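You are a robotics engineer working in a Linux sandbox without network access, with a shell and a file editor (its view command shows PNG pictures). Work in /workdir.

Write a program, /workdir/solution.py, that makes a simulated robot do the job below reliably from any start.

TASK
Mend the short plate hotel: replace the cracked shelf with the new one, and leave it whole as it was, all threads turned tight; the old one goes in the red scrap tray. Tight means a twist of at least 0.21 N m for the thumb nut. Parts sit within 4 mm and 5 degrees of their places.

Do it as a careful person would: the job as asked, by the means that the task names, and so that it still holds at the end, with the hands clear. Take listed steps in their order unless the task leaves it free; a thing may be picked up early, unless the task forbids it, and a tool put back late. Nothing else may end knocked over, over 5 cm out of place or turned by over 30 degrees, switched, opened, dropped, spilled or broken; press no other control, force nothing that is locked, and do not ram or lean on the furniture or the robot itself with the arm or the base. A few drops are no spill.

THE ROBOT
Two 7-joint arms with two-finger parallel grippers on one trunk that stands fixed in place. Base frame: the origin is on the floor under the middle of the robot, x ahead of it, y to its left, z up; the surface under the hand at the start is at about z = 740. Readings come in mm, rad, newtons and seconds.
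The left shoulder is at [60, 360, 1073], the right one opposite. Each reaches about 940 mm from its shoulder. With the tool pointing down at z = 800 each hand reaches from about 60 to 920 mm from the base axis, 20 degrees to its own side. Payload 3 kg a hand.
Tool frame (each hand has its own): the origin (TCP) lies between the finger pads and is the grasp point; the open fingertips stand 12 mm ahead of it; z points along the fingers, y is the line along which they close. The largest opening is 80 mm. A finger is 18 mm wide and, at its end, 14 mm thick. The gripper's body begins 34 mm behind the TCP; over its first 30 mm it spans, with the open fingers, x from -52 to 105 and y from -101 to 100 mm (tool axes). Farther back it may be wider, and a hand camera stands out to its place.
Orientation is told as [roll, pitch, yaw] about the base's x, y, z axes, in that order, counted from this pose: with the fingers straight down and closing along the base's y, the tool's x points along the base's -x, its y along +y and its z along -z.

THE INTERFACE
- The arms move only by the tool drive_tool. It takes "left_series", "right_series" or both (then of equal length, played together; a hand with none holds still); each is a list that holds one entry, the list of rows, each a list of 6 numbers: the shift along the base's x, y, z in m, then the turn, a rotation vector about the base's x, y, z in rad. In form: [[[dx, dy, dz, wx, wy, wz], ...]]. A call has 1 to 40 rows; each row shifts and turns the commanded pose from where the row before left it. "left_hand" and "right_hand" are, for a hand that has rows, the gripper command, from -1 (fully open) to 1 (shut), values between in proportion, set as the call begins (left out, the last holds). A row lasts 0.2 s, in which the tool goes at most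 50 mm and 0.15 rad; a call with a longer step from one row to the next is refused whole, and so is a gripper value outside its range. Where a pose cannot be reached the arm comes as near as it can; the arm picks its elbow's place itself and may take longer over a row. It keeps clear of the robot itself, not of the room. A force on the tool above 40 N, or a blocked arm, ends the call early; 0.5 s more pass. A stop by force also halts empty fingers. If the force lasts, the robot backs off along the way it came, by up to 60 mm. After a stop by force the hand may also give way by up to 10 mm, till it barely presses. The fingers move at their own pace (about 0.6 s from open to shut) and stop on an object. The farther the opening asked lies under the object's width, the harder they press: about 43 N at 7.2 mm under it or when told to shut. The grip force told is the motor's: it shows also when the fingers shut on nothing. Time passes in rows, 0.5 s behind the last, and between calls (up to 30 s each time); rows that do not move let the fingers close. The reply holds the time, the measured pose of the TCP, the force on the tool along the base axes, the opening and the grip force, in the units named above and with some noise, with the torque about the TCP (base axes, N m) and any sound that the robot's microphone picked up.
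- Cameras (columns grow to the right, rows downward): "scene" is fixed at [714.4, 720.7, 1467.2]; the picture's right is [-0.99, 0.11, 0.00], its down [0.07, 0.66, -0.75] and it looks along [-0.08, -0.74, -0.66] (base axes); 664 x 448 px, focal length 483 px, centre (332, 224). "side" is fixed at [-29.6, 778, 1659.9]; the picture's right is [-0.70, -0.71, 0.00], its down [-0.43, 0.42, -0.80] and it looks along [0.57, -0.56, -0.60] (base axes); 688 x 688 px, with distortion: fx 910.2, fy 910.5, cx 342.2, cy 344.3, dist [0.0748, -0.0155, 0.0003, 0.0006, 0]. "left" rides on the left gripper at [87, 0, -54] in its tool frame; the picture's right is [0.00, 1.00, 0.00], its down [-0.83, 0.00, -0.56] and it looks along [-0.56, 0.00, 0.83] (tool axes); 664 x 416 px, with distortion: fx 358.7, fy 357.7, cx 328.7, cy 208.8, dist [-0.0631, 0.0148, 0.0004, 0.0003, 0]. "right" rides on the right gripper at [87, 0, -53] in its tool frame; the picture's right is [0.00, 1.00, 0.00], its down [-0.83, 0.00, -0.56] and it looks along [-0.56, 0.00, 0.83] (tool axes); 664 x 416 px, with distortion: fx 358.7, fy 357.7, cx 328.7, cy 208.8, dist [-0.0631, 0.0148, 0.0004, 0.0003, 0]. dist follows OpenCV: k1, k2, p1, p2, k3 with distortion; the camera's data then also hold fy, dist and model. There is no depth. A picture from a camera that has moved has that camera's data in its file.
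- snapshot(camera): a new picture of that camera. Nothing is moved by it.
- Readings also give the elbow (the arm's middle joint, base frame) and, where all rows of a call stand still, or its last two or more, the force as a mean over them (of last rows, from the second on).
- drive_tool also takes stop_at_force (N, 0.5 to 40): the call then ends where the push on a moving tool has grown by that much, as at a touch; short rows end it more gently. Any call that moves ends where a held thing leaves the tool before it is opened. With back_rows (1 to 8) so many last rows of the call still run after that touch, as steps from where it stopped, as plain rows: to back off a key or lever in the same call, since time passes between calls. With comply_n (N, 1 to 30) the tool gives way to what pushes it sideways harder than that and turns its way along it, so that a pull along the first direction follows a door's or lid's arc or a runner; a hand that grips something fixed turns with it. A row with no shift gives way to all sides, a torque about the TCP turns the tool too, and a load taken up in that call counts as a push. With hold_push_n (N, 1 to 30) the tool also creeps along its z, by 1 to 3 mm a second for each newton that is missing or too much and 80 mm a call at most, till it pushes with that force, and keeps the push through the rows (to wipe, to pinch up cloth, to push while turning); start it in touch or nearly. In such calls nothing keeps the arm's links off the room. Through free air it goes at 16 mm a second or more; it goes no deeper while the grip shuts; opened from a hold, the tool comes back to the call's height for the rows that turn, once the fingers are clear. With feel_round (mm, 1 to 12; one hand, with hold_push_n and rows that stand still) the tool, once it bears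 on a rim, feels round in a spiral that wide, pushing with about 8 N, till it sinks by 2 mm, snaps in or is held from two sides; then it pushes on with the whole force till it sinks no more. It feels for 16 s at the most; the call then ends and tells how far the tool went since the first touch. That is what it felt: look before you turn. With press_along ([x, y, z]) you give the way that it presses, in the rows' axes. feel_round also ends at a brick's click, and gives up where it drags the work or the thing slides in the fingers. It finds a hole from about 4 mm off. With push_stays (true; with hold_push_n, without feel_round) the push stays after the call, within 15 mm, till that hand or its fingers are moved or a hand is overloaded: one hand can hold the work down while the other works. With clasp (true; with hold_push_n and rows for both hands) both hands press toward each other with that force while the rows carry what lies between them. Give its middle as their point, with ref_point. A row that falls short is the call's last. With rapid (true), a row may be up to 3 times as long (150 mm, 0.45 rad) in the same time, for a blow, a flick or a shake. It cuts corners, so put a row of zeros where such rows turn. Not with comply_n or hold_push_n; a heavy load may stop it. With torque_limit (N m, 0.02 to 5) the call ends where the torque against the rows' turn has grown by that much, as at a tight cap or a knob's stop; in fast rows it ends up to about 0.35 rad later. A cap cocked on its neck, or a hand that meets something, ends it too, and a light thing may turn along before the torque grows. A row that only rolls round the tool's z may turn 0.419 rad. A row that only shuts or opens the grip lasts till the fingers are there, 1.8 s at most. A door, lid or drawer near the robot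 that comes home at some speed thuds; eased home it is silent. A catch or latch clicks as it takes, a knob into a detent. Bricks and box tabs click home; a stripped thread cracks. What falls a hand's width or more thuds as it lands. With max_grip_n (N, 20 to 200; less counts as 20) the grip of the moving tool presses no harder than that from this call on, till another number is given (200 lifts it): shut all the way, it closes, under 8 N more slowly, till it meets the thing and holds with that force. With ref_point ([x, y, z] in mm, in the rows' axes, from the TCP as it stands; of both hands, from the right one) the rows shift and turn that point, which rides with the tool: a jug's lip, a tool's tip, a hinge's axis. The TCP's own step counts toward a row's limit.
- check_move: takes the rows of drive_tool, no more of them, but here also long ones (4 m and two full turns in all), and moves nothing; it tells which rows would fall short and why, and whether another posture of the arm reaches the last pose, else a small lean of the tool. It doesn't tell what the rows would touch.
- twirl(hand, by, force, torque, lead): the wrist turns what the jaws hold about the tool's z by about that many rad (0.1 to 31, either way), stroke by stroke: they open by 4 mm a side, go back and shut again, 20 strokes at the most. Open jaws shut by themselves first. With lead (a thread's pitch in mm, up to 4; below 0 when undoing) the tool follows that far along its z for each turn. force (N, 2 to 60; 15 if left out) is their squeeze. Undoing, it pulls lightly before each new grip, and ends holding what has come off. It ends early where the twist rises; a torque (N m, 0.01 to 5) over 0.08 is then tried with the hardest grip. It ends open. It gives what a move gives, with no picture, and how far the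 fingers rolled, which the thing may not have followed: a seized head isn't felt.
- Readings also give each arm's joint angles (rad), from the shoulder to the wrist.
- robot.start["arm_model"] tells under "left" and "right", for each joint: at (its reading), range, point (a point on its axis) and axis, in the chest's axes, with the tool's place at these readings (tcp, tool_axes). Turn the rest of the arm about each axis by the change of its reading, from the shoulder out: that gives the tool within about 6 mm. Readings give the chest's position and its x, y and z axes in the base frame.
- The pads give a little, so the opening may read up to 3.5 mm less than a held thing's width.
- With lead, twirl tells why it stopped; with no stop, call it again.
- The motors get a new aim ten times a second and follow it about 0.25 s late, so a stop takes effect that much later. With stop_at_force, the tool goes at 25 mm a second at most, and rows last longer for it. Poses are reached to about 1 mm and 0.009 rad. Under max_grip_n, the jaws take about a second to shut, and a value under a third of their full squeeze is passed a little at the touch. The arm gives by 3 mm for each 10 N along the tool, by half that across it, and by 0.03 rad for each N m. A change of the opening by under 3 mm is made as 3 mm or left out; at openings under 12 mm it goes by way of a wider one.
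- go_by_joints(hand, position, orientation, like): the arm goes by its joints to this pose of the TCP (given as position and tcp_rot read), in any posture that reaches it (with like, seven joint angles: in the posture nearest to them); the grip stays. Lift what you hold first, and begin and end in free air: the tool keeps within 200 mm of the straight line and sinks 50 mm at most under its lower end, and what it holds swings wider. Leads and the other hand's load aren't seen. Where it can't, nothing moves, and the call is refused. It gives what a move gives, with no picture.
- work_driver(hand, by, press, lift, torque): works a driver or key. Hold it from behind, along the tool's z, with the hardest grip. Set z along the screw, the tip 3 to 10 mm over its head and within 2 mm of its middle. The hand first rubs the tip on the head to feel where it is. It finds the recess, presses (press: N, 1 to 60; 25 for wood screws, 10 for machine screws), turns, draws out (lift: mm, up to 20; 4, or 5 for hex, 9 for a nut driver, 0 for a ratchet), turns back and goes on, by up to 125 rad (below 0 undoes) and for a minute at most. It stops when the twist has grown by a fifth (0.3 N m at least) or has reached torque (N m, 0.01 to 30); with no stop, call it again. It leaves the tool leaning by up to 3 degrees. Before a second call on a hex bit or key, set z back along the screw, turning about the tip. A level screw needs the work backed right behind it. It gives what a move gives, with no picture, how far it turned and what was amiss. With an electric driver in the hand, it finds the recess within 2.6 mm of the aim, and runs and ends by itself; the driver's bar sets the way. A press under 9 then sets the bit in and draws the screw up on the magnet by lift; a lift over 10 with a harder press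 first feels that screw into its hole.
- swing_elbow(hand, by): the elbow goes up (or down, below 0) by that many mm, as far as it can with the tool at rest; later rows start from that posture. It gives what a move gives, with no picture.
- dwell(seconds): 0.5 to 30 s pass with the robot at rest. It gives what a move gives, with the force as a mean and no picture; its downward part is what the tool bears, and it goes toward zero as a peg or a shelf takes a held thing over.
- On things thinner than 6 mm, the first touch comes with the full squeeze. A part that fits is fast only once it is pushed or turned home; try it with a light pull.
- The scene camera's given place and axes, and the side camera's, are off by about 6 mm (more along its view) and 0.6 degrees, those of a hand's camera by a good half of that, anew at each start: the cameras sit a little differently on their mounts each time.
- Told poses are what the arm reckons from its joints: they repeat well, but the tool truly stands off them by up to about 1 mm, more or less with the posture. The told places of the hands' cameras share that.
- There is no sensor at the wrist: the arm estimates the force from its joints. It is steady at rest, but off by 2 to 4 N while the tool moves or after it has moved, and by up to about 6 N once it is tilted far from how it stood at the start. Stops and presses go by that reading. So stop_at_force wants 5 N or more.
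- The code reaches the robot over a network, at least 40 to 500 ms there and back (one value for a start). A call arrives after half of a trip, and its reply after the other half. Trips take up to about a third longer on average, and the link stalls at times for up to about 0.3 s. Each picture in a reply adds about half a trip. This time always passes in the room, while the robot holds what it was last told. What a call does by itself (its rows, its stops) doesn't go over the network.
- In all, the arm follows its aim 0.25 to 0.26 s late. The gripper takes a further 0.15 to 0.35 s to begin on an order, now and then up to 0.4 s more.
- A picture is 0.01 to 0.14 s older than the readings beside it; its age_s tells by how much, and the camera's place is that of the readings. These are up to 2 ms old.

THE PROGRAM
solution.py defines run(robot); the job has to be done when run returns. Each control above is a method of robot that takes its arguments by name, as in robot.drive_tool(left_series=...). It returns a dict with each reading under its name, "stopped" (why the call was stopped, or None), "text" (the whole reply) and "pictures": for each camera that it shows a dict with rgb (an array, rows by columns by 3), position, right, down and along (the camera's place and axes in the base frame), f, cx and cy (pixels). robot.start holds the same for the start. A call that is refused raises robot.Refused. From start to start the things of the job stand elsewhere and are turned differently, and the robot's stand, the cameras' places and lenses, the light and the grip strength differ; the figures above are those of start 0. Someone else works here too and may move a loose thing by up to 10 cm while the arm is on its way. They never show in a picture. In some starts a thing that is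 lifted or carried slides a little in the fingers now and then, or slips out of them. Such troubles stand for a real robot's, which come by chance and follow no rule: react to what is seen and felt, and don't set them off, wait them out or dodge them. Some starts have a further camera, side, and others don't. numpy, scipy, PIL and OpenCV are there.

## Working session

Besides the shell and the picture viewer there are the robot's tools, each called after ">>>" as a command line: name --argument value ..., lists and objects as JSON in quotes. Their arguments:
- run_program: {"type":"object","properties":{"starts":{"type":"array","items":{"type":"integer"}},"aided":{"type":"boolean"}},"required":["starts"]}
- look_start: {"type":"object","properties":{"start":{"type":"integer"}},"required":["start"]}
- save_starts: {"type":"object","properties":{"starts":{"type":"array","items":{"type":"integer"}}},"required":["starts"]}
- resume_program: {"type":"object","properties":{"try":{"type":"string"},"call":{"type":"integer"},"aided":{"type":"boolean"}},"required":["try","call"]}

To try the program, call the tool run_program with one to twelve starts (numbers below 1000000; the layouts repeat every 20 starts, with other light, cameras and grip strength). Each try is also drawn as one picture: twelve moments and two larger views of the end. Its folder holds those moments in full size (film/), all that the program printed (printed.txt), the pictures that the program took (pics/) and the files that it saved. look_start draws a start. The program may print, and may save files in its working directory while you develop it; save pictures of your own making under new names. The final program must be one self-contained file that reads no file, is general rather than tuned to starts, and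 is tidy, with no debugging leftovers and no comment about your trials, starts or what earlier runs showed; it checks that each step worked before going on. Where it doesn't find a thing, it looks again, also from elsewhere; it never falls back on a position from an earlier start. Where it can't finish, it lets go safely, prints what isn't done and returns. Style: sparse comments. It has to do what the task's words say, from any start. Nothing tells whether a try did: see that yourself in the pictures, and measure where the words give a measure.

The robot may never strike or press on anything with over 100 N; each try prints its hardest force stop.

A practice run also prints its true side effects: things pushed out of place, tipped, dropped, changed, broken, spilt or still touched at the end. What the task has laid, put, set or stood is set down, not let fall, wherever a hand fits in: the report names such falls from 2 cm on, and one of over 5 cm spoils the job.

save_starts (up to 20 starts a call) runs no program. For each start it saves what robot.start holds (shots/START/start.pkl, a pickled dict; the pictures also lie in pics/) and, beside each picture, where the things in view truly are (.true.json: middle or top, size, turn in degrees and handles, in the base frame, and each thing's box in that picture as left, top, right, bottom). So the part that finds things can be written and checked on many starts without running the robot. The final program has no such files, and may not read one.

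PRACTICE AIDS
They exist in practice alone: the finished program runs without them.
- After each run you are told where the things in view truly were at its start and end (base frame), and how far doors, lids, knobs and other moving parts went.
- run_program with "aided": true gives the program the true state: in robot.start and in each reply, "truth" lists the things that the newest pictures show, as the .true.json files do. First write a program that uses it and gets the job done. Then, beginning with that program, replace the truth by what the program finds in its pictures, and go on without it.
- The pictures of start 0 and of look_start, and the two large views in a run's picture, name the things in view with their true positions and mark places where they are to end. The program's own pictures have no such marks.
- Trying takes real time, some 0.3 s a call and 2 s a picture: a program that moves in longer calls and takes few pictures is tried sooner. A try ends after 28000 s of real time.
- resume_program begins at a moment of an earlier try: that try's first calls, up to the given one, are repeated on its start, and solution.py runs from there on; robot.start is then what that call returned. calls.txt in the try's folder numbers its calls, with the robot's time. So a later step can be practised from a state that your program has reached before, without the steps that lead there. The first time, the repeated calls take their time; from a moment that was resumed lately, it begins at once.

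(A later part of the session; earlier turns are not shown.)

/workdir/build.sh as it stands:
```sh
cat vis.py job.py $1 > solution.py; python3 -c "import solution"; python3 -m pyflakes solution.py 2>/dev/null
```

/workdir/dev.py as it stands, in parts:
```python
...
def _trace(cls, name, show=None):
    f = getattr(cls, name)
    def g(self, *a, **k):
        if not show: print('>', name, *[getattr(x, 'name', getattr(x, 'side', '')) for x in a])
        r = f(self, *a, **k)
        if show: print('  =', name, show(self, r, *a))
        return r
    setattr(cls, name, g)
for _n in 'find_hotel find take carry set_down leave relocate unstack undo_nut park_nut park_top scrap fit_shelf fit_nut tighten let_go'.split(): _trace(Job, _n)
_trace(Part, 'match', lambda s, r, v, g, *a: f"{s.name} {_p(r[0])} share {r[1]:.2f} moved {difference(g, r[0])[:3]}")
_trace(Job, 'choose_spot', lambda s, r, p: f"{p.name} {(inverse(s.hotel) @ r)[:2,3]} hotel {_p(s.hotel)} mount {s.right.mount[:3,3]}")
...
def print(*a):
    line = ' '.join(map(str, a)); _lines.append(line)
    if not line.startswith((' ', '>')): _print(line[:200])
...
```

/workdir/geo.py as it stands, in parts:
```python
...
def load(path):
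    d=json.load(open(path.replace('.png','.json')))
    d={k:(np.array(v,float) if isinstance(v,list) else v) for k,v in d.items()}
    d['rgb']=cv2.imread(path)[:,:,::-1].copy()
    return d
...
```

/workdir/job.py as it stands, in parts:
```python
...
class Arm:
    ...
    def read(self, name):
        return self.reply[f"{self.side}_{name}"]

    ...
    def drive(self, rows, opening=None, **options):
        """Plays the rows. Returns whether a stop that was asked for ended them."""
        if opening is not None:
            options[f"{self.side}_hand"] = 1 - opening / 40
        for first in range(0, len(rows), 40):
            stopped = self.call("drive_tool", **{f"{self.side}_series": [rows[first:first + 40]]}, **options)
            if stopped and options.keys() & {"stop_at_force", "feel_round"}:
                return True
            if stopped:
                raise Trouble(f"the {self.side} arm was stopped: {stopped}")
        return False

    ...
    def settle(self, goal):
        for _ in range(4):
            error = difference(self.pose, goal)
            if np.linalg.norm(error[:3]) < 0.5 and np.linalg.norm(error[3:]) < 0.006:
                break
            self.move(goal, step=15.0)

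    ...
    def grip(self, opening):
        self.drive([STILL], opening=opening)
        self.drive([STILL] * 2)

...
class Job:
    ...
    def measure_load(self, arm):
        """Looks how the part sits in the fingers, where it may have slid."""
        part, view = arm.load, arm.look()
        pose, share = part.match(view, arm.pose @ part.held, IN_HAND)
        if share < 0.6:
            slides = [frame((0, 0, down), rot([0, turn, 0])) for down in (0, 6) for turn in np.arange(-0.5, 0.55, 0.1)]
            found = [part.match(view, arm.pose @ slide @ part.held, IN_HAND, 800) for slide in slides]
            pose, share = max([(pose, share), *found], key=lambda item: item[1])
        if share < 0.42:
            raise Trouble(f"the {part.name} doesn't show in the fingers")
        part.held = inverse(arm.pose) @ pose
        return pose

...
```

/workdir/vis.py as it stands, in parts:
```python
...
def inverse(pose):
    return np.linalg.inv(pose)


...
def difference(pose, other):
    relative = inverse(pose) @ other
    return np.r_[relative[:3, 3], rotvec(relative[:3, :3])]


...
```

```bash
cd /workdir; ls runs | tail -4; grep -v '^    [lr] .* w\(79\|80\|5[0-9]\|6[0-9]\|70\)\.[0-9] q7 [^{]*\({.*_hand[^,]*}\)\? *$' runs/014_start0/log.txt | grep -v "T \(blue\|green\|yellow\|deep\|red\)" | cut -c1-170 | sed "s/'right_hand'/rh/;s/'left_hand'/lh/;s/stop_at_force/saf/" | head -230
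```

```text
013_start0
013_start17
013_start9
014_start0
> find_hotel
      T shelf [675.0, -21.0, 777.0] -90.0 0
      T shelf [675.0, -21.0, 812.0] -90.0 0
      T new shelf [735.0, 245.0, 757.0] 100.0 0
      T shelf [675.0, -21.0, 882.0] -90.0 0
      T thumb nut [675.0, -105.0, 910.0] -90.0 0
      T cracked shelf [675.0, -21.0, 847.0] -90.0 0
  = find_tray [ 695.4 -308.6  744. ] h89.8 t0.0
> undo_nut
  = choose_spot thumb nut [-260.  120.] hotel [ 674.5 -103.8  865. ] h90.0 t0.0 mount [ 1.6  0.8 -2.8]
    r 36 drive [ 674.5 -104.1  914.3] y-0.00 F[0.5, 0.3, 0.4] w58.1 q7 0.55 e-315 {'saf': 10} 
    r 106 twirl [ 674.6 -105.   917.5] y-2.09 F[1.9, 0.5, 0.6] w48.5 q7 -3.44 e-381 {'by': -31, 'lead': -1.25, 'force': 25} ['fingers rolled: -16.755']
    r 170 twirl [ 674.5 -104.4  920.2] y-2.09 F[1.5, 1.1, 0.6] w48.5 q7 -3.46 e-371 {'by': -31, 'lead': -1.25, 'force': 25} ['fingers rolled: -12.566']
    r 218 twirl [ 674.5 -104.8  928.4] y-2.08 F[1.6, 0.4, -0.7] w31.4 q7 -3.48 e-369 {'by': -31, 'lead': -1.25, 'force': 25} ['fingers rolled: -9.425', 'stopped: it has c
    r 219 drive [ 674.5 -104.8  928.3] y-2.08 F[1.6, 0.4, -0.7] w31.1 q7 -3.48 e-369 {rh: 1.0} 
    r 220 drive [ 674.5 -104.8  928.3] y-2.08 F[1.6, 0.4, -0.7] w31.1 q7 -3.48 e-369  
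> park_nut
    r 222 drive [ 674.4 -104.6  946.2] y-2.08 F[1.1, 0.7, 0.1] w31.1 q7 -3.48 e-369 {'saf': 12} 
    r 229 drive [ 674.4 -104.3  945.8] y0.01 F[0.4, 0.2, 0.2] w31.1 q7 0.43 e-287  
> carry right 
    r 232 drive [ 555.  -364.1  943.8] y-0.01 F[1.3, 0.2, 0.3] w31.1 q7 -0.01 e-361  
> set_down right 
      T shelf [675.0, -21.0, 881.0] -90.0 1
      T thumb nut [556.0, -364.0, 938.0] 88.0 1
      T cracked shelf [675.0, -21.0, 846.0] -90.0 1
  = match thumb nut [ 556.8 -363.4  928.4] h89.6 t1.4 share 0.67 moved [ 1.3 -2.7  1.6]
    r 234 drive [ 553.3 -364.5  795.4] y0.00 F[0.0, 1.3, 0.3] w31.1 q7 -0.03 e-359  
      T thumb nut [554.0, -364.0, 790.0] 89.0 1
  = match thumb nut [ 555.2 -363.5  780. ] h90.1 t1.6 share 0.69 moved [ 0.2 -0.  -0. ]
    r 236 drive [ 552.3 -364.8  761.4] y0.00 F[1.0, 0.3, 1.0] w31.1 q7 -0.03 e-360  
    r 237 drive [ 552.2 -364.9  755.6] y0.00 F[1.0, 0.6, 1.5] w31.1 q7 -0.03 e-360 {'saf': 6} ['stopped in row 5 (right hand): the force on the tool changed by 
> leave right  
      T thumb nut [554.0, -365.0, 749.0] 89.0 0
  = match thumb nut [ 554.9 -364.2  738.5] h90.0 t1.0 share 0.88 moved [-0.4 -0.2 -1.5]
> park_top
> unstack top shelf 
  = choose_spot top shelf [-290.  240.] hotel [ 674.5 -103.8  865. ] h90.0 t0.0 mount [ 1.6  0.8 -2.8]
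> take right top shelf 
  = match top shelf [ 674.3 -104.4  865.6] h90.1 t1.0 share 0.74 moved [-0.7  0.2  0.6]
    r 254 drive [ 674.4 -104.2  894.6] y-0.00 F[1.0, 0.8, -0.1] w58.1 q7 0.49 e-293 {'saf': 10} 
    r 259 drive [ 674.1 -104.8  895. ] y0.00 F[0.1, 0.4, 0.3] w35.5 q7 0.49 e-293 {rh: 1.0} 
    r 260 drive [ 674.1 -104.8  895. ] y0.00 F[0.2, 0.1, 0.2] w35.5 q7 0.49 e-293  
  = match top shelf [ 673.5 -104.8  866.1] h89.8 t1.2 share 0.62 moved [-0.4  0.9  1.1]
> carry right 
    r 264 drive [ 674.1 -104.9  955.2] y0.00 F[0.9, 1.8, -1.2] w35.5 q7 0.47 e-298 {'saf': 20} 
    r 268 drive [ 435.  -394.3  955. ] y0.01 F[-0.6, 1.5, -1.0] w35.5 q7 -0.12 e-358  
> set_down right 
      T shelf [435.0, -310.0, 943.0] -90.0 0
  = match top shelf [ 434.  -393.7  926. ] h90.0 t0.2 share 0.56 moved [ 0.   0.2 -0.1]
  = match top shelf [ 443.6 -394.1  930.7] h89.3 t27.7 share 0.38 moved [-0.4  3.4  3.4]
  = match top shelf [ 442.7 -394.2  930.7] h88.8 t26.9 share 0.38 moved [-0.5  1.7  3.5]
  = match top shelf [ 442.1 -391.8  932.7] h91.1 t19.7 share 0.38 moved [ 2.  -1.   5.5]
  = match top shelf [ 439.7 -393.7  925.6] h89.0 t10.4 share 0.29 moved [ 0.   0.5 -0.8]
  = match top shelf [ 434.1 -393.7  926. ] h89.9 t0.2 share 0.56 moved [0.  3.1 0.2]
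  = match top shelf [ 434.  -393.7  926. ] h90.0 t0.2 share 0.56 moved [ 0.   0.2 -0.1]
  = match top shelf [ 434.  -393.7  926. ] h90.0 t0.2 share 0.56 moved [ 0.1 -2.6 -0.1]
  = match top shelf [ 431.9 -393.7  924.4] h92.6 t6.9 share 0.34 moved [ 0.1 -3.8 -1.7]
  = match top shelf [ 424.7 -394.3  924.4] h89.6 t18.5 share 0.23 moved [-0.4  0.  -3.4]
  = match top shelf [ 426.  -393.4  928.9] h87.4 t23.4 share 0.24 moved [ 0.5 -2.6  1.4]
  = match top shelf [ 421.7 -392.8  930.8] h89.2 t28.5 share 0.00 moved [ 1.2 -0.7  1.3]
  = match top shelf [ 444.1 -393.8  930.4] h89.5 t27.8 share 0.37 moved [-0.2  0.2  8.3]
  = match top shelf [ 445.9 -394.1  926.7] h90.5 t24.6 share 0.32 moved [-0.5 -2.1  4. ]
  = match top shelf [ 445.  -395.7  925. ] h89.9 t17.1 share 0.24 moved [-2.1 -3.2  3. ]
  = match top shelf [ 443.2 -397.1  916.9] h88.0 t7.8 share 0.27 moved [-3.5 -2.4 -4.1]
  = match top shelf [ 434.1 -393.7  926. ] h89.9 t0.2 share 0.56 moved [-0.1  2.5  6.1]
  = match top shelf [ 434.1 -393.7  926. ] h90.0 t0.1 share 0.56 moved [-0.1  0.2  5.9]
  = match top shelf [ 433.5 -392.9  924. ] h92.3 t5.3 share 0.34 moved [ 0.8 -1.8  3.8]
  = match top shelf [ 431.7 -394.   924.6] h91.9 t6.5 share 0.34 moved [-0.3 -2.3  4.3]
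  = match top shelf [ 427.4 -393.8  922.9] h90.2 t17.4 share 0.25 moved [-0.1 -1.2  1.7]
  = match top shelf [ 422.1 -393.   924.6] h89.3 t23.5 share 0.23 moved [0.8 1.7 1.4]
  = match top shelf [ 422.3 -395.7  921.5] h92.1 t28.9 share 0.19 moved [-1.9 -2.8 -1.4]
    r 272 drive [ 435.4 -395.2  809.3] y0.01 F[0.7, 0.6, -0.6] w35.5 q7 -0.17 e-370  
      T shelf [436.0, -311.0, 797.0] -90.0 0
  = match top shelf [ 434.6 -394.1  780.4] h90.0 t0.1 share 0.63 moved [ 0.5 -0.2  0.1]
    r 273 drive [ 435.8 -394.5  775.2] y0.01 F[0.8, 0.5, -0.4] w35.5 q7 -0.20 e-374  
    r 275 drive [ 436.3 -394.6  769.9] y0.01 F[-0.1, 1.2, -0.1] w35.5 q7 -0.20 e-375 {'saf': 6} ['stopped in row 5 (right hand): the force on the tool changed b
> leave right  
      T shelf [436.0, -311.0, 757.0] -90.0 0
  = match top shelf [ 434.8 -393.8  740.6] h90.3 t0.3 share 0.93 moved [ 0.1 -0.   0.6]
> scrap
> unstack cracked shelf 
  = choose_spot cracked shelf [ -2.9 180. ] hotel [ 674.5 -103.8  865. ] h90.0 t0.0 mount [ 1.6  0.8 -2.8]
> take right cracked shelf 
  = match cracked shelf [ 675.  -104.4  830.5] h90.0 t0.8 share 0.74 moved [-0.6 -0.5  0.5]
    r 294 drive [ 675.1 -104.9  852.3] y-1.57 F[0.6, -0.9, 0.3] w69.6 q7 1.06 e-326 {'saf': 10} 
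    r 297 drive [ 674.9 -104.2  852.3] y-1.57 F[0.9, -0.2, 0.0] w35.9 q7 1.06 e-326 {rh: 1.0} 
    r 298 drive [ 674.9 -104.2  852.3] y-1.57 F[0.7, -0.2, -0.1] w35.9 q7 1.06 e-326  
  = match cracked shelf [ 675.2 -104.5  831.1] h90.0 t1.2 share 0.71 moved [-0.1 -0.2  1.1]
> carry right 
    r 303 drive [ 674.7 -104.4  947.5] y-1.57 F[0.8, 0.0, -1.2] w35.9 q7 1.19 e-330 {'saf': 20} 
    r 306 drive [ 494.3 -107.6  947.1] y-1.57 F[0.7, -0.9, -0.7] w35.9 q7 0.96 e-329  
> set_down right 
      T cracked shelf [495.0, -24.0, 943.0] -90.0 0
  = match cracked shelf [ 494.6 -107.7  925.3] h90.1 t0.2 share 0.71 moved [-0.3  0.  -0.6]
    r 308 drive [ 494.1 -105.9  801.9] y-1.57 F[0.3, -0.2, 0.0] w35.9 q7 0.56 e-322  
      T cracked shelf [495.0, -23.0, 798.0] -90.0 0
  = match cracked shelf [ 494.7 -106.   780.3] h90.1 t0.2 share 0.76 moved [ 0.  -0.2  0.2]
    r 309 drive [ 493.9 -107.2  768.3] y-1.57 F[0.9, -0.2, -0.3] w35.9 q7 0.47 e-322  
    r 311 drive [ 494.4 -106.8  762.3] y-1.57 F[0.8, -1.0, 1.6] w35.9 q7 0.46 e-321 {'saf': 6} ['stopped in row 6 (right hand): the force on the tool changed by
> leave right  
      T cracked shelf [495.0, -24.0, 757.0] -90.0 0
  = match cracked shelf [ 494.9 -106.6  740. ] h90.0 t0.2 share 0.91 moved [ 0.2 -0.4  0. ]
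  = find_tray [ 695.7 -308.8  744. ] h89.9 t0.0
> relocate cracked shelf 
  = best_grip right 0
> take right cracked shelf 
  = match cracked shelf [ 493.9 -107.1  740.4] h90.1 t0.2 share 0.91 moved [-0.6  1.   0.4]
    r 330 drive [ 493.8 -107.   769.5] y0.01 F[1.3, 0.5, 0.5] w57.7 q7 0.76 e-289 {'saf': 10} 
    r 333 drive [ 494.7 -106.6  770. ] y0.00 F[1.5, -0.2, 0.0] w35.5 q7 0.77 e-288 {rh: 1.0} 
    r 334 drive [ 494.7 -106.6  770. ] y0.00 F[1.4, -0.3, 0.0] w35.5 q7 0.77 e-288  
      T cracked shelf [495.0, -23.0, 758.0] -90.0 0
  = match cracked shelf [ 494.3 -106.2  740.5] h90.3 t0.3 share 0.75 moved [ 1.  -0.4  0.5]
> carry right 
  = route ['[ 494.3 -106.2  802. ] h90.3 t0.0', '[ 494.3 -384.8  802. ] h89.9 t0.0', '[ 695.5 -384.8  802. ] h89.9 t0.0']
    r 336 drive [ 493.9 -106.8  785.2] y0.00 F[1.2, 0.8, -0.7] w35.5 q7 0.75 e-292 {'saf': 20} 
    r 337 drive [ 494.5 -106.6  831.2] y0.00 F[1.2, 1.4, -0.8] w35.5 q7 0.69 e-303  
    r 340 drive [ 494.8 -384.5  831.7] y-0.01 F[0.9, 1.0, 0.2] w35.5 q7 0.03 e-380  
    r 342 drive [ 695.7 -384.5  831.6] y-0.00 F[0.3, 1.2, -0.2] w35.5 q7 0.08 e-399  
> set_down right  
      T cracked shelf [696.0, -301.0, 819.0] -90.0 0
  = match cracked shelf [ 695.  -384.2  802.1] h90.0 t0.3 share 0.64 moved [-0.1  0.1 -0.1]
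    r 344 drive [ 696.  -385.1  813.8] y-0.00 F[2.6, 0.4, 0.1] w35.5 q7 0.08 e-400  
      T cracked shelf [697.0, -301.0, 801.0] -90.0 0
  = match cracked shelf [ 695.3 -384.6  784.9] h89.8 t0.3 share 0.70 moved [0.2 0.1 0.6]
    r 345 drive [ 696.1 -385.5  779.9] y-0.00 F[1.3, 0.8, -0.7] w35.5 q7 0.09 e-401  
    r 347 drive [ 696.6 -386.   774. ] y-0.00 F[0.3, 1.3, 0.9] w35.5 q7 0.09 e-402 {'saf': 6} ['stopped in row 6 (right hand): the force on the tool changed by 
> leave right  
    r 348 drive [ 696.7 -386.1  774. ] y-0.01 F[0.3, 0.9, 0.5] w45.5 q7 0.09 e-402 {rh: -0.1499999999999999} 
    r 350 drive [ 696.7 -386.   774. ] y-0.01 F[0.2, 0.9, 0.6] w45.5 q7 0.09 e-402  
    r 351 drive [ 696.3 -385.9  818.5] y-0.01 F[1.9, 0.8, 2.5] w45.5 q7 0.08 e-400  
      T cracked shelf [698.0, -302.0, 761.0] -90.0 0
  = match cracked shelf [ 696.  -385.   744.7] h89.6 t0.2 share 0.93 moved [-0.2 -0.6  0.7]
> fit_shelf new shelf  
> find new shelf
    r 353 drive [ 696.1 -385.6  975. ] y-0.01 F[0.6, 1.5, 0.0] w45.5 q7 0.03 e-388  
    r 355 drive [ 654.9 -334.  1070.1] y-0.00 F[0.3, 1.4, 0.0] w45.5 q7 0.07 e-365  
    r 356 drive [ 655.1 -334.2 1069.7] y-0.00 F[0.6, 1.5, 0.2] w45.5 q7 0.07 e-365  
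  = candidates ['[722.2 334.  740. ] h-79.7 t0.0']
  = choose_spot new shelf [ -2.9 180. ] hotel [ 674.5 -103.8  865. ] h90.0 t0.0 mount [ 1.6  0.8 -2.8]
> relocate new shelf 
  = best_grip left 0
> take left new shelf 
  = match new shelf [718.3 325.  737.3] h-79.5 t0.4 share 0.81 moved [ 8.2 -5.4 -2.7]
  = match new shelf [718.3 325.3 737.4] h-79.6 t0.4 share 0.79 moved [-0.4  0.1 -2.6]
    l 382 drive [718.4 325.1 769.7] y-2.96 F[0.9, 0.5, 1.8] w58.1 q7 -2.85 e360 {'saf': 10} 
    l 383 drive [718.3 324.9 769.7] y-2.96 F[-0.2, -0.4, 2.0] w35.5 q7 -2.85 e360 {lh: 1.0} 
    l 384 drive [718.4 325.1 769.7] y-2.96 F[-0.3, -0.1, 2.0] w35.5 q7 -2.85 e360  
      T new shelf [735.0, 243.0, 758.0] 100.0 0
  = match new shelf [718.9 323.6 738. ] h-79.9 t0.7 share 0.67 moved [ 1.8  0.3 -2. ]
> carry left 
  = route ['[718.9 323.6 802. ] h-79.9 t0.0', '[718.9 323.6 802. ] h-79.9 t0.0', '[489.5 323.6 802. ] h-79.9 t0.0', '[489.5 323.6 802. ] h90.0 t0.0', '[ 494.5 -106.8  802
    l 386 drive [718.8 325.2 784.3] y-2.96 F[0.0, 1.7, -0.4] w35.5 q7 -2.84 e360 {'saf': 20} 
    l 388 drive [717.5 325.4 834.5] y-2.96 F[0.5, 1.3, -1.5] w35.5 q7 -2.86 e359  
    l 390 drive [489.4 325.5 833.3] y-2.96 F[-0.6, -0.6, -1.5] w35.5 q7 -2.83 e358  
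    l 395 drive [489.6 320.1 833. ] y0.00 F[0.6, 1.1, -1.0] w35.5 q7 -0.01 e330  
    l 399 drive [ 494.6 -108.7  833.5] y0.01 F[0.1, 1.0, -1.1] w35.5 q7 0.78 e171  
> set_down left  
      T new shelf [492.0, -25.0, 821.0] -90.0 1
  = match new shelf [ 493.2 -106.   801.5] h90.3 t0.6 share 0.53 moved [ 1.   0.9 -0.3]
  = match new shelf [ 503.3 -106.   805.8] h90.3 t27.5 share 0.37 moved [0.8 5.1 3.2]
  = match new shelf [ 501.4 -106.2  806.3] h89.3 t26.1 share 0.40 moved [0.6 3.8 4. ]
  = match new shelf [ 502.9 -105.   808. ] h92.4 t20.4 share 0.36 moved [ 1.9 -0.9  4.8]
  = match new shelf [ 495.2 -106.6  798.2] h91.3 t8.1 share 0.31 moved [ 0.3  5.9 -3.1]
  = match new shelf [ 493.3 -106.   801.5] h90.3 t0.6 share 0.52 moved [ 1.   4.  -0.1]
  = match new shelf [ 493.2 -106.   801.5] h90.3 t0.6 share 0.53 moved [ 1.   0.9 -0.3]
  = match new shelf [ 493.1 -106.   801.5] h90.3 t0.7 share 0.53 moved [ 1.  -2.2 -0.3]
  = match new shelf [ 490.2 -106.9  800.3] h89.0 t7.3 share 0.30 moved [ 0.2 -2.8 -1.8]
  = match new shelf [ 483.7 -107.5  800.5] h86.6 t17.7 share 0.28 moved [-0.4  0.1 -3.1]
  = match new shelf [ 477.6 -105.8  802.5] h88.4 t24.3 share 0.24 moved [ 1.4  3.1 -3.5]
  = match new shelf [ 478.9 -106.4  801.1] h90.6 t26.2 share 0.24 moved [ 0.8 -2.2 -4.2]
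  = match new shelf [ 504.8 -105.3  805.5] h91.1 t28.4 share 0.34 moved [1.5 1.1 7.4]
  = match new shelf [ 502. -106.  806.] h89.6 t26.4 share 0.38 moved [0.9 1.  9. ]
  = match new shelf [ 502.7 -107.4  801.1] h90.0 t16.2 share 0.24 moved [-0.5 -0.5  4. ]
  = match new shelf [ 495.8 -107.5  797.7] h91.0 t8.0 share 0.29 moved [-0.6  4.2  2.3]
  = match new shelf [ 493.3 -106.   801.5] h90.3 t0.6 share 0.52 moved [1.  3.3 5.9]
  = match new shelf [ 493.2 -106.   801.5] h90.3 t0.6 share 0.53 moved [1.  0.8 5.7]
  = match new shelf [ 493.2 -106.   801.4] h90.3 t0.7 share 0.53 moved [ 1.  -1.7  5.6]
  = match new shelf [ 490.6 -106.7  800.3] h89.3 t6.5 share 0.35 moved [ 0.4 -2.   4.3]
  = match new shelf [ 478.  -106.5  796.6] h92.0 t19.2 share 0.27 moved [ 0.6  6.2 -2.7]
  = match new shelf [ 478.5 -108.9  796.2] h86.8 t19.7 share 0.27 moved [-1.8  2.1 -3.4]
  = match new shelf [ 479.6 -106.1  800.7] h92.0 t26.2 share 0.25 moved [ 1.  -0.2  1. ]
    l 402 drive [ 496.6 -109.2  812.3] y0.01 F[-0.2, 2.0, -1.1] w35.5 q7 0.78 e164  
      T new shelf [494.0, -25.0, 800.0] -90.0 0
  = match new shelf [ 495.1 -106.4  780.8] h90.1 t0.4 share 0.64 moved [0.1 0.1 0.5]
    l 404 drive [ 495.5 -109.4  777.7] y0.00 F[1.0, 0.1, -1.5] w35.5 q7 0.77 e154  
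    l 406 drive [ 496.  -110.4  770.1] y0.00 F[0.2, 1.0, 1.1] w35.5 q7 0.77 e151 {'saf': 6} ['stopped in row 7 (left hand): the force on the tool changed by as 
> leave left  
      T new shelf [494.0, -26.0, 757.0] -90.0 0
  = match new shelf [ 495.1 -106.4  738.2] h90.2 t0.6 share 0.90 moved [ 0.4 -0.6 -1.8]
> take right new shelf 
  = match new shelf [ 493.8 -108.7  740.4] h90.0 t0.1 share 0.91 moved [-2.3  1.2  0.4]
    r 426 drive [ 493.3 -109.1  762. ] y-1.57 F[0.4, -1.4, 0.2] w69.6 q7 0.48 e-330 {'saf': 10} 
    r 431 drive [ 493.7 -109.2  761.8] y-1.57 F[0.3, -0.6, -0.7] w35.9 q7 0.47 e-330 {rh: 1.0} 
    r 432 drive [ 493.7 -109.2  761.8] y-1.57 F[0.2, -0.7, -0.6] w35.9 q7 0.47 e-330  
      T new shelf [494.0, -26.0, 758.0] -90.0 0
  = match new shelf [ 494.1 -109.3  741. ] h90.1 t0.2 share 0.81 moved [-0.6 -0.2  1. ]
> carry right 
    r 434 drive [ 493.5 -109.1  776.5] y-1.57 F[-0.4, -0.1, -2.2] w35.9 q7 0.51 e-330 {'saf': 20} 
    r 436 drive [ 493.5 -108.3  947.3] y-1.57 F[0.4, 0.5, -0.6] w35.9 q7 0.98 e-329  
    r 438 drive [ 675.  -105.5  946.8] y-1.57 F[-0.1, 0.2, -0.5] w35.9 q7 1.21 e-339  
      T new shelf [675.0, -22.0, 943.0] -90.0 0
  = match new shelf [ 675.5 -105.3  926.1] h90.1 t0.1 share 0.77 moved [ 0.2 -0.1  0.2]
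    r 440 drive [ 675.1 -104.2  948.2] y-1.57 F[-0.3, -0.3, -0.9] w35.9 q7 1.20 e-339  
    r 441 drive [ 674.  -105.2  946.6] y-1.57 F[-0.4, 0.1, -1.9] w35.9 q7 1.20 e-339  
    r 442 drive [ 675.  -104.6  947.2] y-1.57 F[-0.3, 0.3, -1.0] w35.9 q7 1.22 e-338  
    r 443 drive [ 675.  -104.9  947.9] y-1.57 F[-0.1, 0.6, -0.8] w35.9 q7 1.20 e-339  
      T new shelf [675.0, -21.0, 944.0] -90.0 0
  = match new shelf [ 675.4 -104.5  926.8] h90.0 t0.2 share 0.77 moved [ 0.2  0.2 -0.4]
    r 444 drive [ 674.9 -104.4  939.2] y-1.57 F[0.7, -0.8, -0.9] w35.9 q7 1.20 e-338  
    r 445 drive [ 674.9 -105.6  939.5] y-1.58 F[1.1, -0.3, -0.8] w35.9 q7 1.20 e-339  
    r 446 drive [ 674.7 -104.5  939.9] y-1.57 F[0.9, -0.4, -1.0] w35.9 q7 1.19 e-338  
    r 448 drive [ 674.7 -105.5  939.4] y-1.57 F[0.9, -0.6, -1.1] w35.9 q7 1.19 e-339  
    r 453 drive [ 674.5 -104.6  852.2] y-1.57 F[1.2, 1.4, 2.9] w35.9 q7 1.06 e-337 {'saf': 10} ['stopped in row 25 (right hand): the force on the tool changed b
> leave right 
      T new shelf [675.0, -21.0, 846.0] -90.0 1
  = match new shelf [ 675.1 -104.5  830.9] h90.0 t1.1 share 0.75 moved [-0.1  0.1  0.9]
> fit_shelf top shelf  
> take right top shelf 
  = match top shelf [ 434.7 -393.7  740.5] h90.3 t0.3 share 0.91 moved [0.1 0.1 0.5]
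    r 469 drive [ 434.2 -393.6  770. ] y0.01 F[0.9, 1.5, 1.4] w57.7 q7 0.07 e-389 {'saf': 10} 
    r 470 drive [ 434.2 -393.8  770. ] y0.00 F[-0.3, 0.7, 4.9] w35.5 q7 0.07 e-389 {rh: 1.0} 
    r 471 drive [ 434.1 -393.8  770.1] y0.00 F[0.8, 1.3, 1.5] w35.5 q7 0.07 e-389  
      T shelf [435.0, -310.0, 758.0] -90.0 0
  = match top shelf [ 434.2 -393.   740.9] h90.1 t0.2 share 0.70 moved [0.7 0.5 0.9]
> carry right 
    r 473 drive [ 434.4 -394.3  784.8] y0.00 F[0.7, 0.8, -0.3] w35.5 q7 0.09 e-392 {'saf': 20} 
    r 475 drive [ 434.8 -393.   956.3] y0.01 F[2.4, 0.7, -0.4] w35.5 q7 -0.19 e-328  
    r 479 drive [ 674.1 -106.4  956.2] y-0.00 F[1.3, 1.0, -0.6] w35.5 q7 0.55 e-323  
      T shelf [676.0, -22.0, 944.0] -90.0 0
  = match top shelf [ 673.7 -105.2  927.2] h89.8 t0.3 share 0.60 moved [0.4 0.4 0.2]
```

View /workdir/runs/014_start0/film.png

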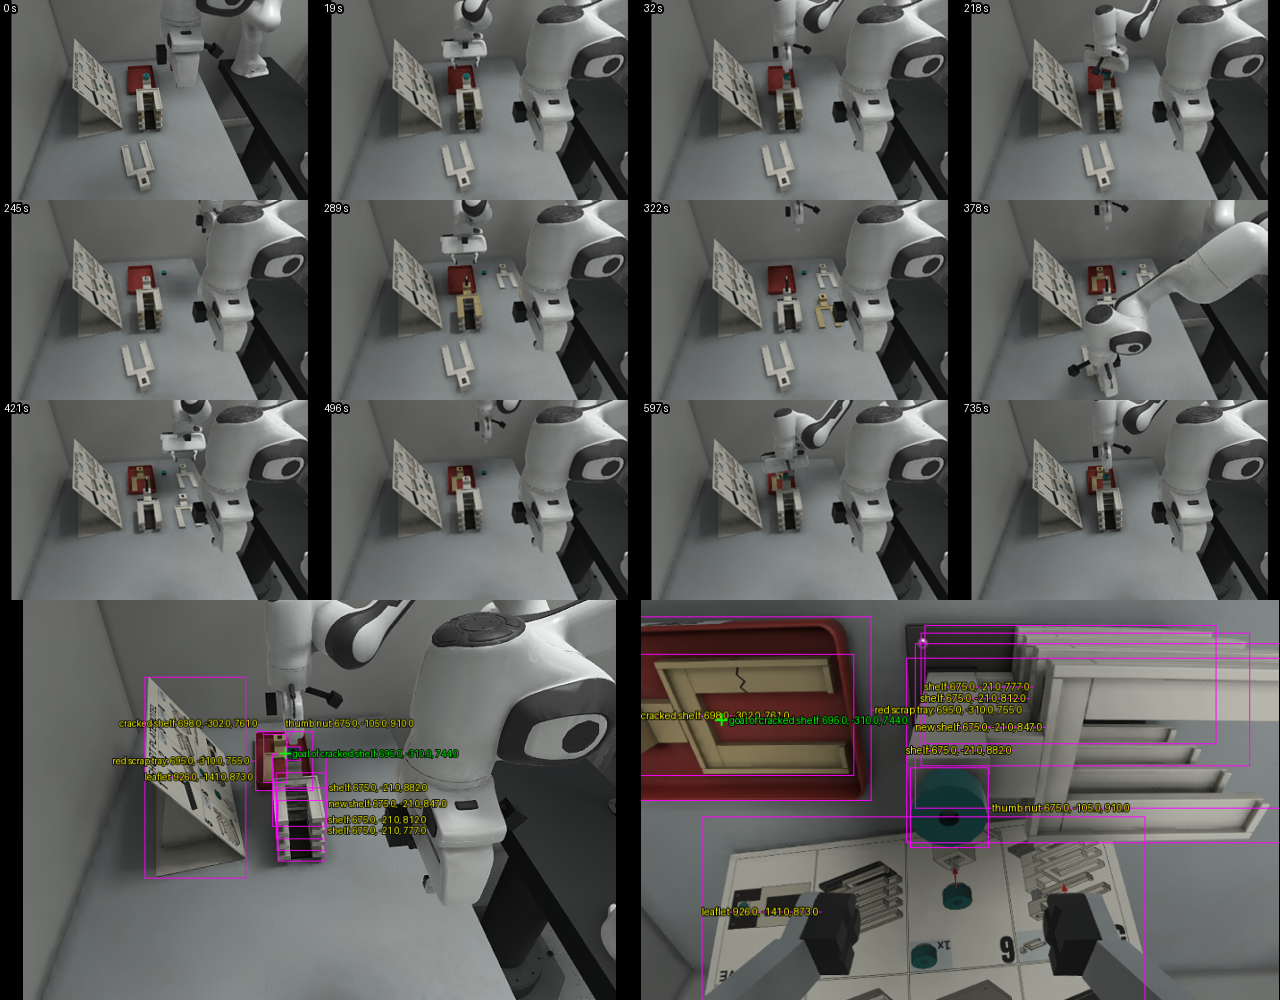

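```bash
cd /workdir; sed -n '/> fit_nut/,$p' runs/014_start0/log.txt | grep -v "T \(blue\|green\|yellow\|deep\|red\)" | grep 'twirl\|match\|T \|feel\|stop_at\|>' | cut -c1-230 | sed "s/'right_hand'/rh/;s/stop_at_force/saf/"
python3 - <<'E'
s=open('job.py').read()
s=s.replace("error[:3]) < 0.5 and","error[:3]) < 0.7 and")
s=s.replace('''        if share < 0.6:
            slides''','''        if share < 0.5:
            slides''')
open('job.py','w').write(s)
s=open('dev.py').read()
s=s.replace("_trace(Part, 'match', lambda s, r, v, g, *a: f","_trace(Part, 'match', lambda s, r, v, g, *a: None if a[-1:] == (800,) else f")
s=s.replace("        if show: print('  =', name, show(self, r, *a))","        if show and show(self, r, *a) is not None: print('  =', name, show(self, r, *a))")
s+='''_trace(Job, 'measure_load', lambda s, r, arm: f"slid {difference(inverse(arm.load.grip.tool), arm.load.held) * [1,1,1,57.3,57.3,57.3]}")
'''
open('dev.py','w').write(s)
E
sh build.sh dev.py
```

```text
> fit_nut
> take right thumb nut 
  = match thumb nut [ 554.8 -364.4  738.7] h90.0 t0.9 share 0.87 moved [-0.1  0.2 -1.3]
    r 501 drive [ 555.2 -364.7  755.1] y-0.00 F[1.5, 0.6, -0.4] w57.7 q7 0.21 e-399 {'saf': 10} 
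      T thumb nut [554.0, -365.0, 750.0] 89.0 0
  = match thumb nut [ 555.2 -364.3  739.5] h90.0 t1.3 share 0.75 moved [ 0.  -0.4 -0.5]
> carry right 
    r 510 drive [ 554.9 -364.1  769.7] y0.01 F[1.0, 0.2, -0.6] w31.1 q7 0.20 e-397 {'saf': 20} 
      T thumb nut [674.0, -105.0, 937.0] 89.0 1
  = match thumb nut [ 675.1 -104.4  927.1] h90.0 t2.1 share 0.68 moved [ 0.5 -0.6  0.2]
    r 522 drive [ 674.4 -103.7  929. ] y0.00 F[0.2, 1.7, -0.2] w31.1 q7 0.55 e-319 {'saf': 5} ['stopped in row 10 (right hand): the force on the tool changed by as much as was asked; the commanded pose now ']
    r 526 drive [ 676.3 -104.9  922.3] y-0.00 F[1.6, 0.8, 1.1] w31.1 q7 0.55 e-319 {'hold_push_n': 6, 'feel_round': 6} ['the right tool went since the first touch: [1.6, -1.2, -6.6]', 'stopped in row 3 (right hand): it sank and be
      T thumb nut [675.0, -105.0, 917.0] 88.0 0
  = match thumb nut [ 675.8 -104.6  907.2] h89.5 t1.0 share 0.66 moved [-0.4  0.9 -0. ]
> tighten
    r 597 twirl [ 674.6 -104.9  917.6] y-1.41 F[2.2, 0.9, 0.0] w48.5 q7 1.77 e-261 {'by': 31.0, 'lead': 1.25, 'force': 20, 'torque': 0.3} ['fingers rolled: 17.104']
    r 668 twirl [ 674.5 -105.   914.2] y-1.42 F[1.7, 1.9, 0.7] w48.5 q7 1.76 e-255 {'by': 22.595111843077518, 'lead': 1.25, 'force': 20, 'torque': 0.3} ['fingers rolled: 15.708']
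    r 706 twirl [ 674.5 -105.3  913.6] y1.71 F[1.0, 0.5, 0.2] w49.2 q7 -1.16 e-314 {'by': 6.88711184307752, 'lead': 1.25, 'force': 20, 'torque': 0.3} ['fingers rolled: 3.648', 'stopped: the twist at the wrist rose to the torque as
    r 731 twirl [ 674.9 -104.9  914.8] y-0.22 F[0.7, 2.0, 0.9] w48.8 q7 0.63 e-276 {'by': 2.5, 'lead': 1.25, 'force': 20, 'torque': 0.3} ['fingers rolled: 0.035', 'stopped: the twist at the wrist rose to the torque asked for']
      T new shelf [675.0, -21.0, 847.0] -90.0 1
  = match thumb nut [ 676.5 -104.4  898.1] h90.0 t0.1 share 0.72 moved [-0.6 -2.  -1.9]
> let_go
```

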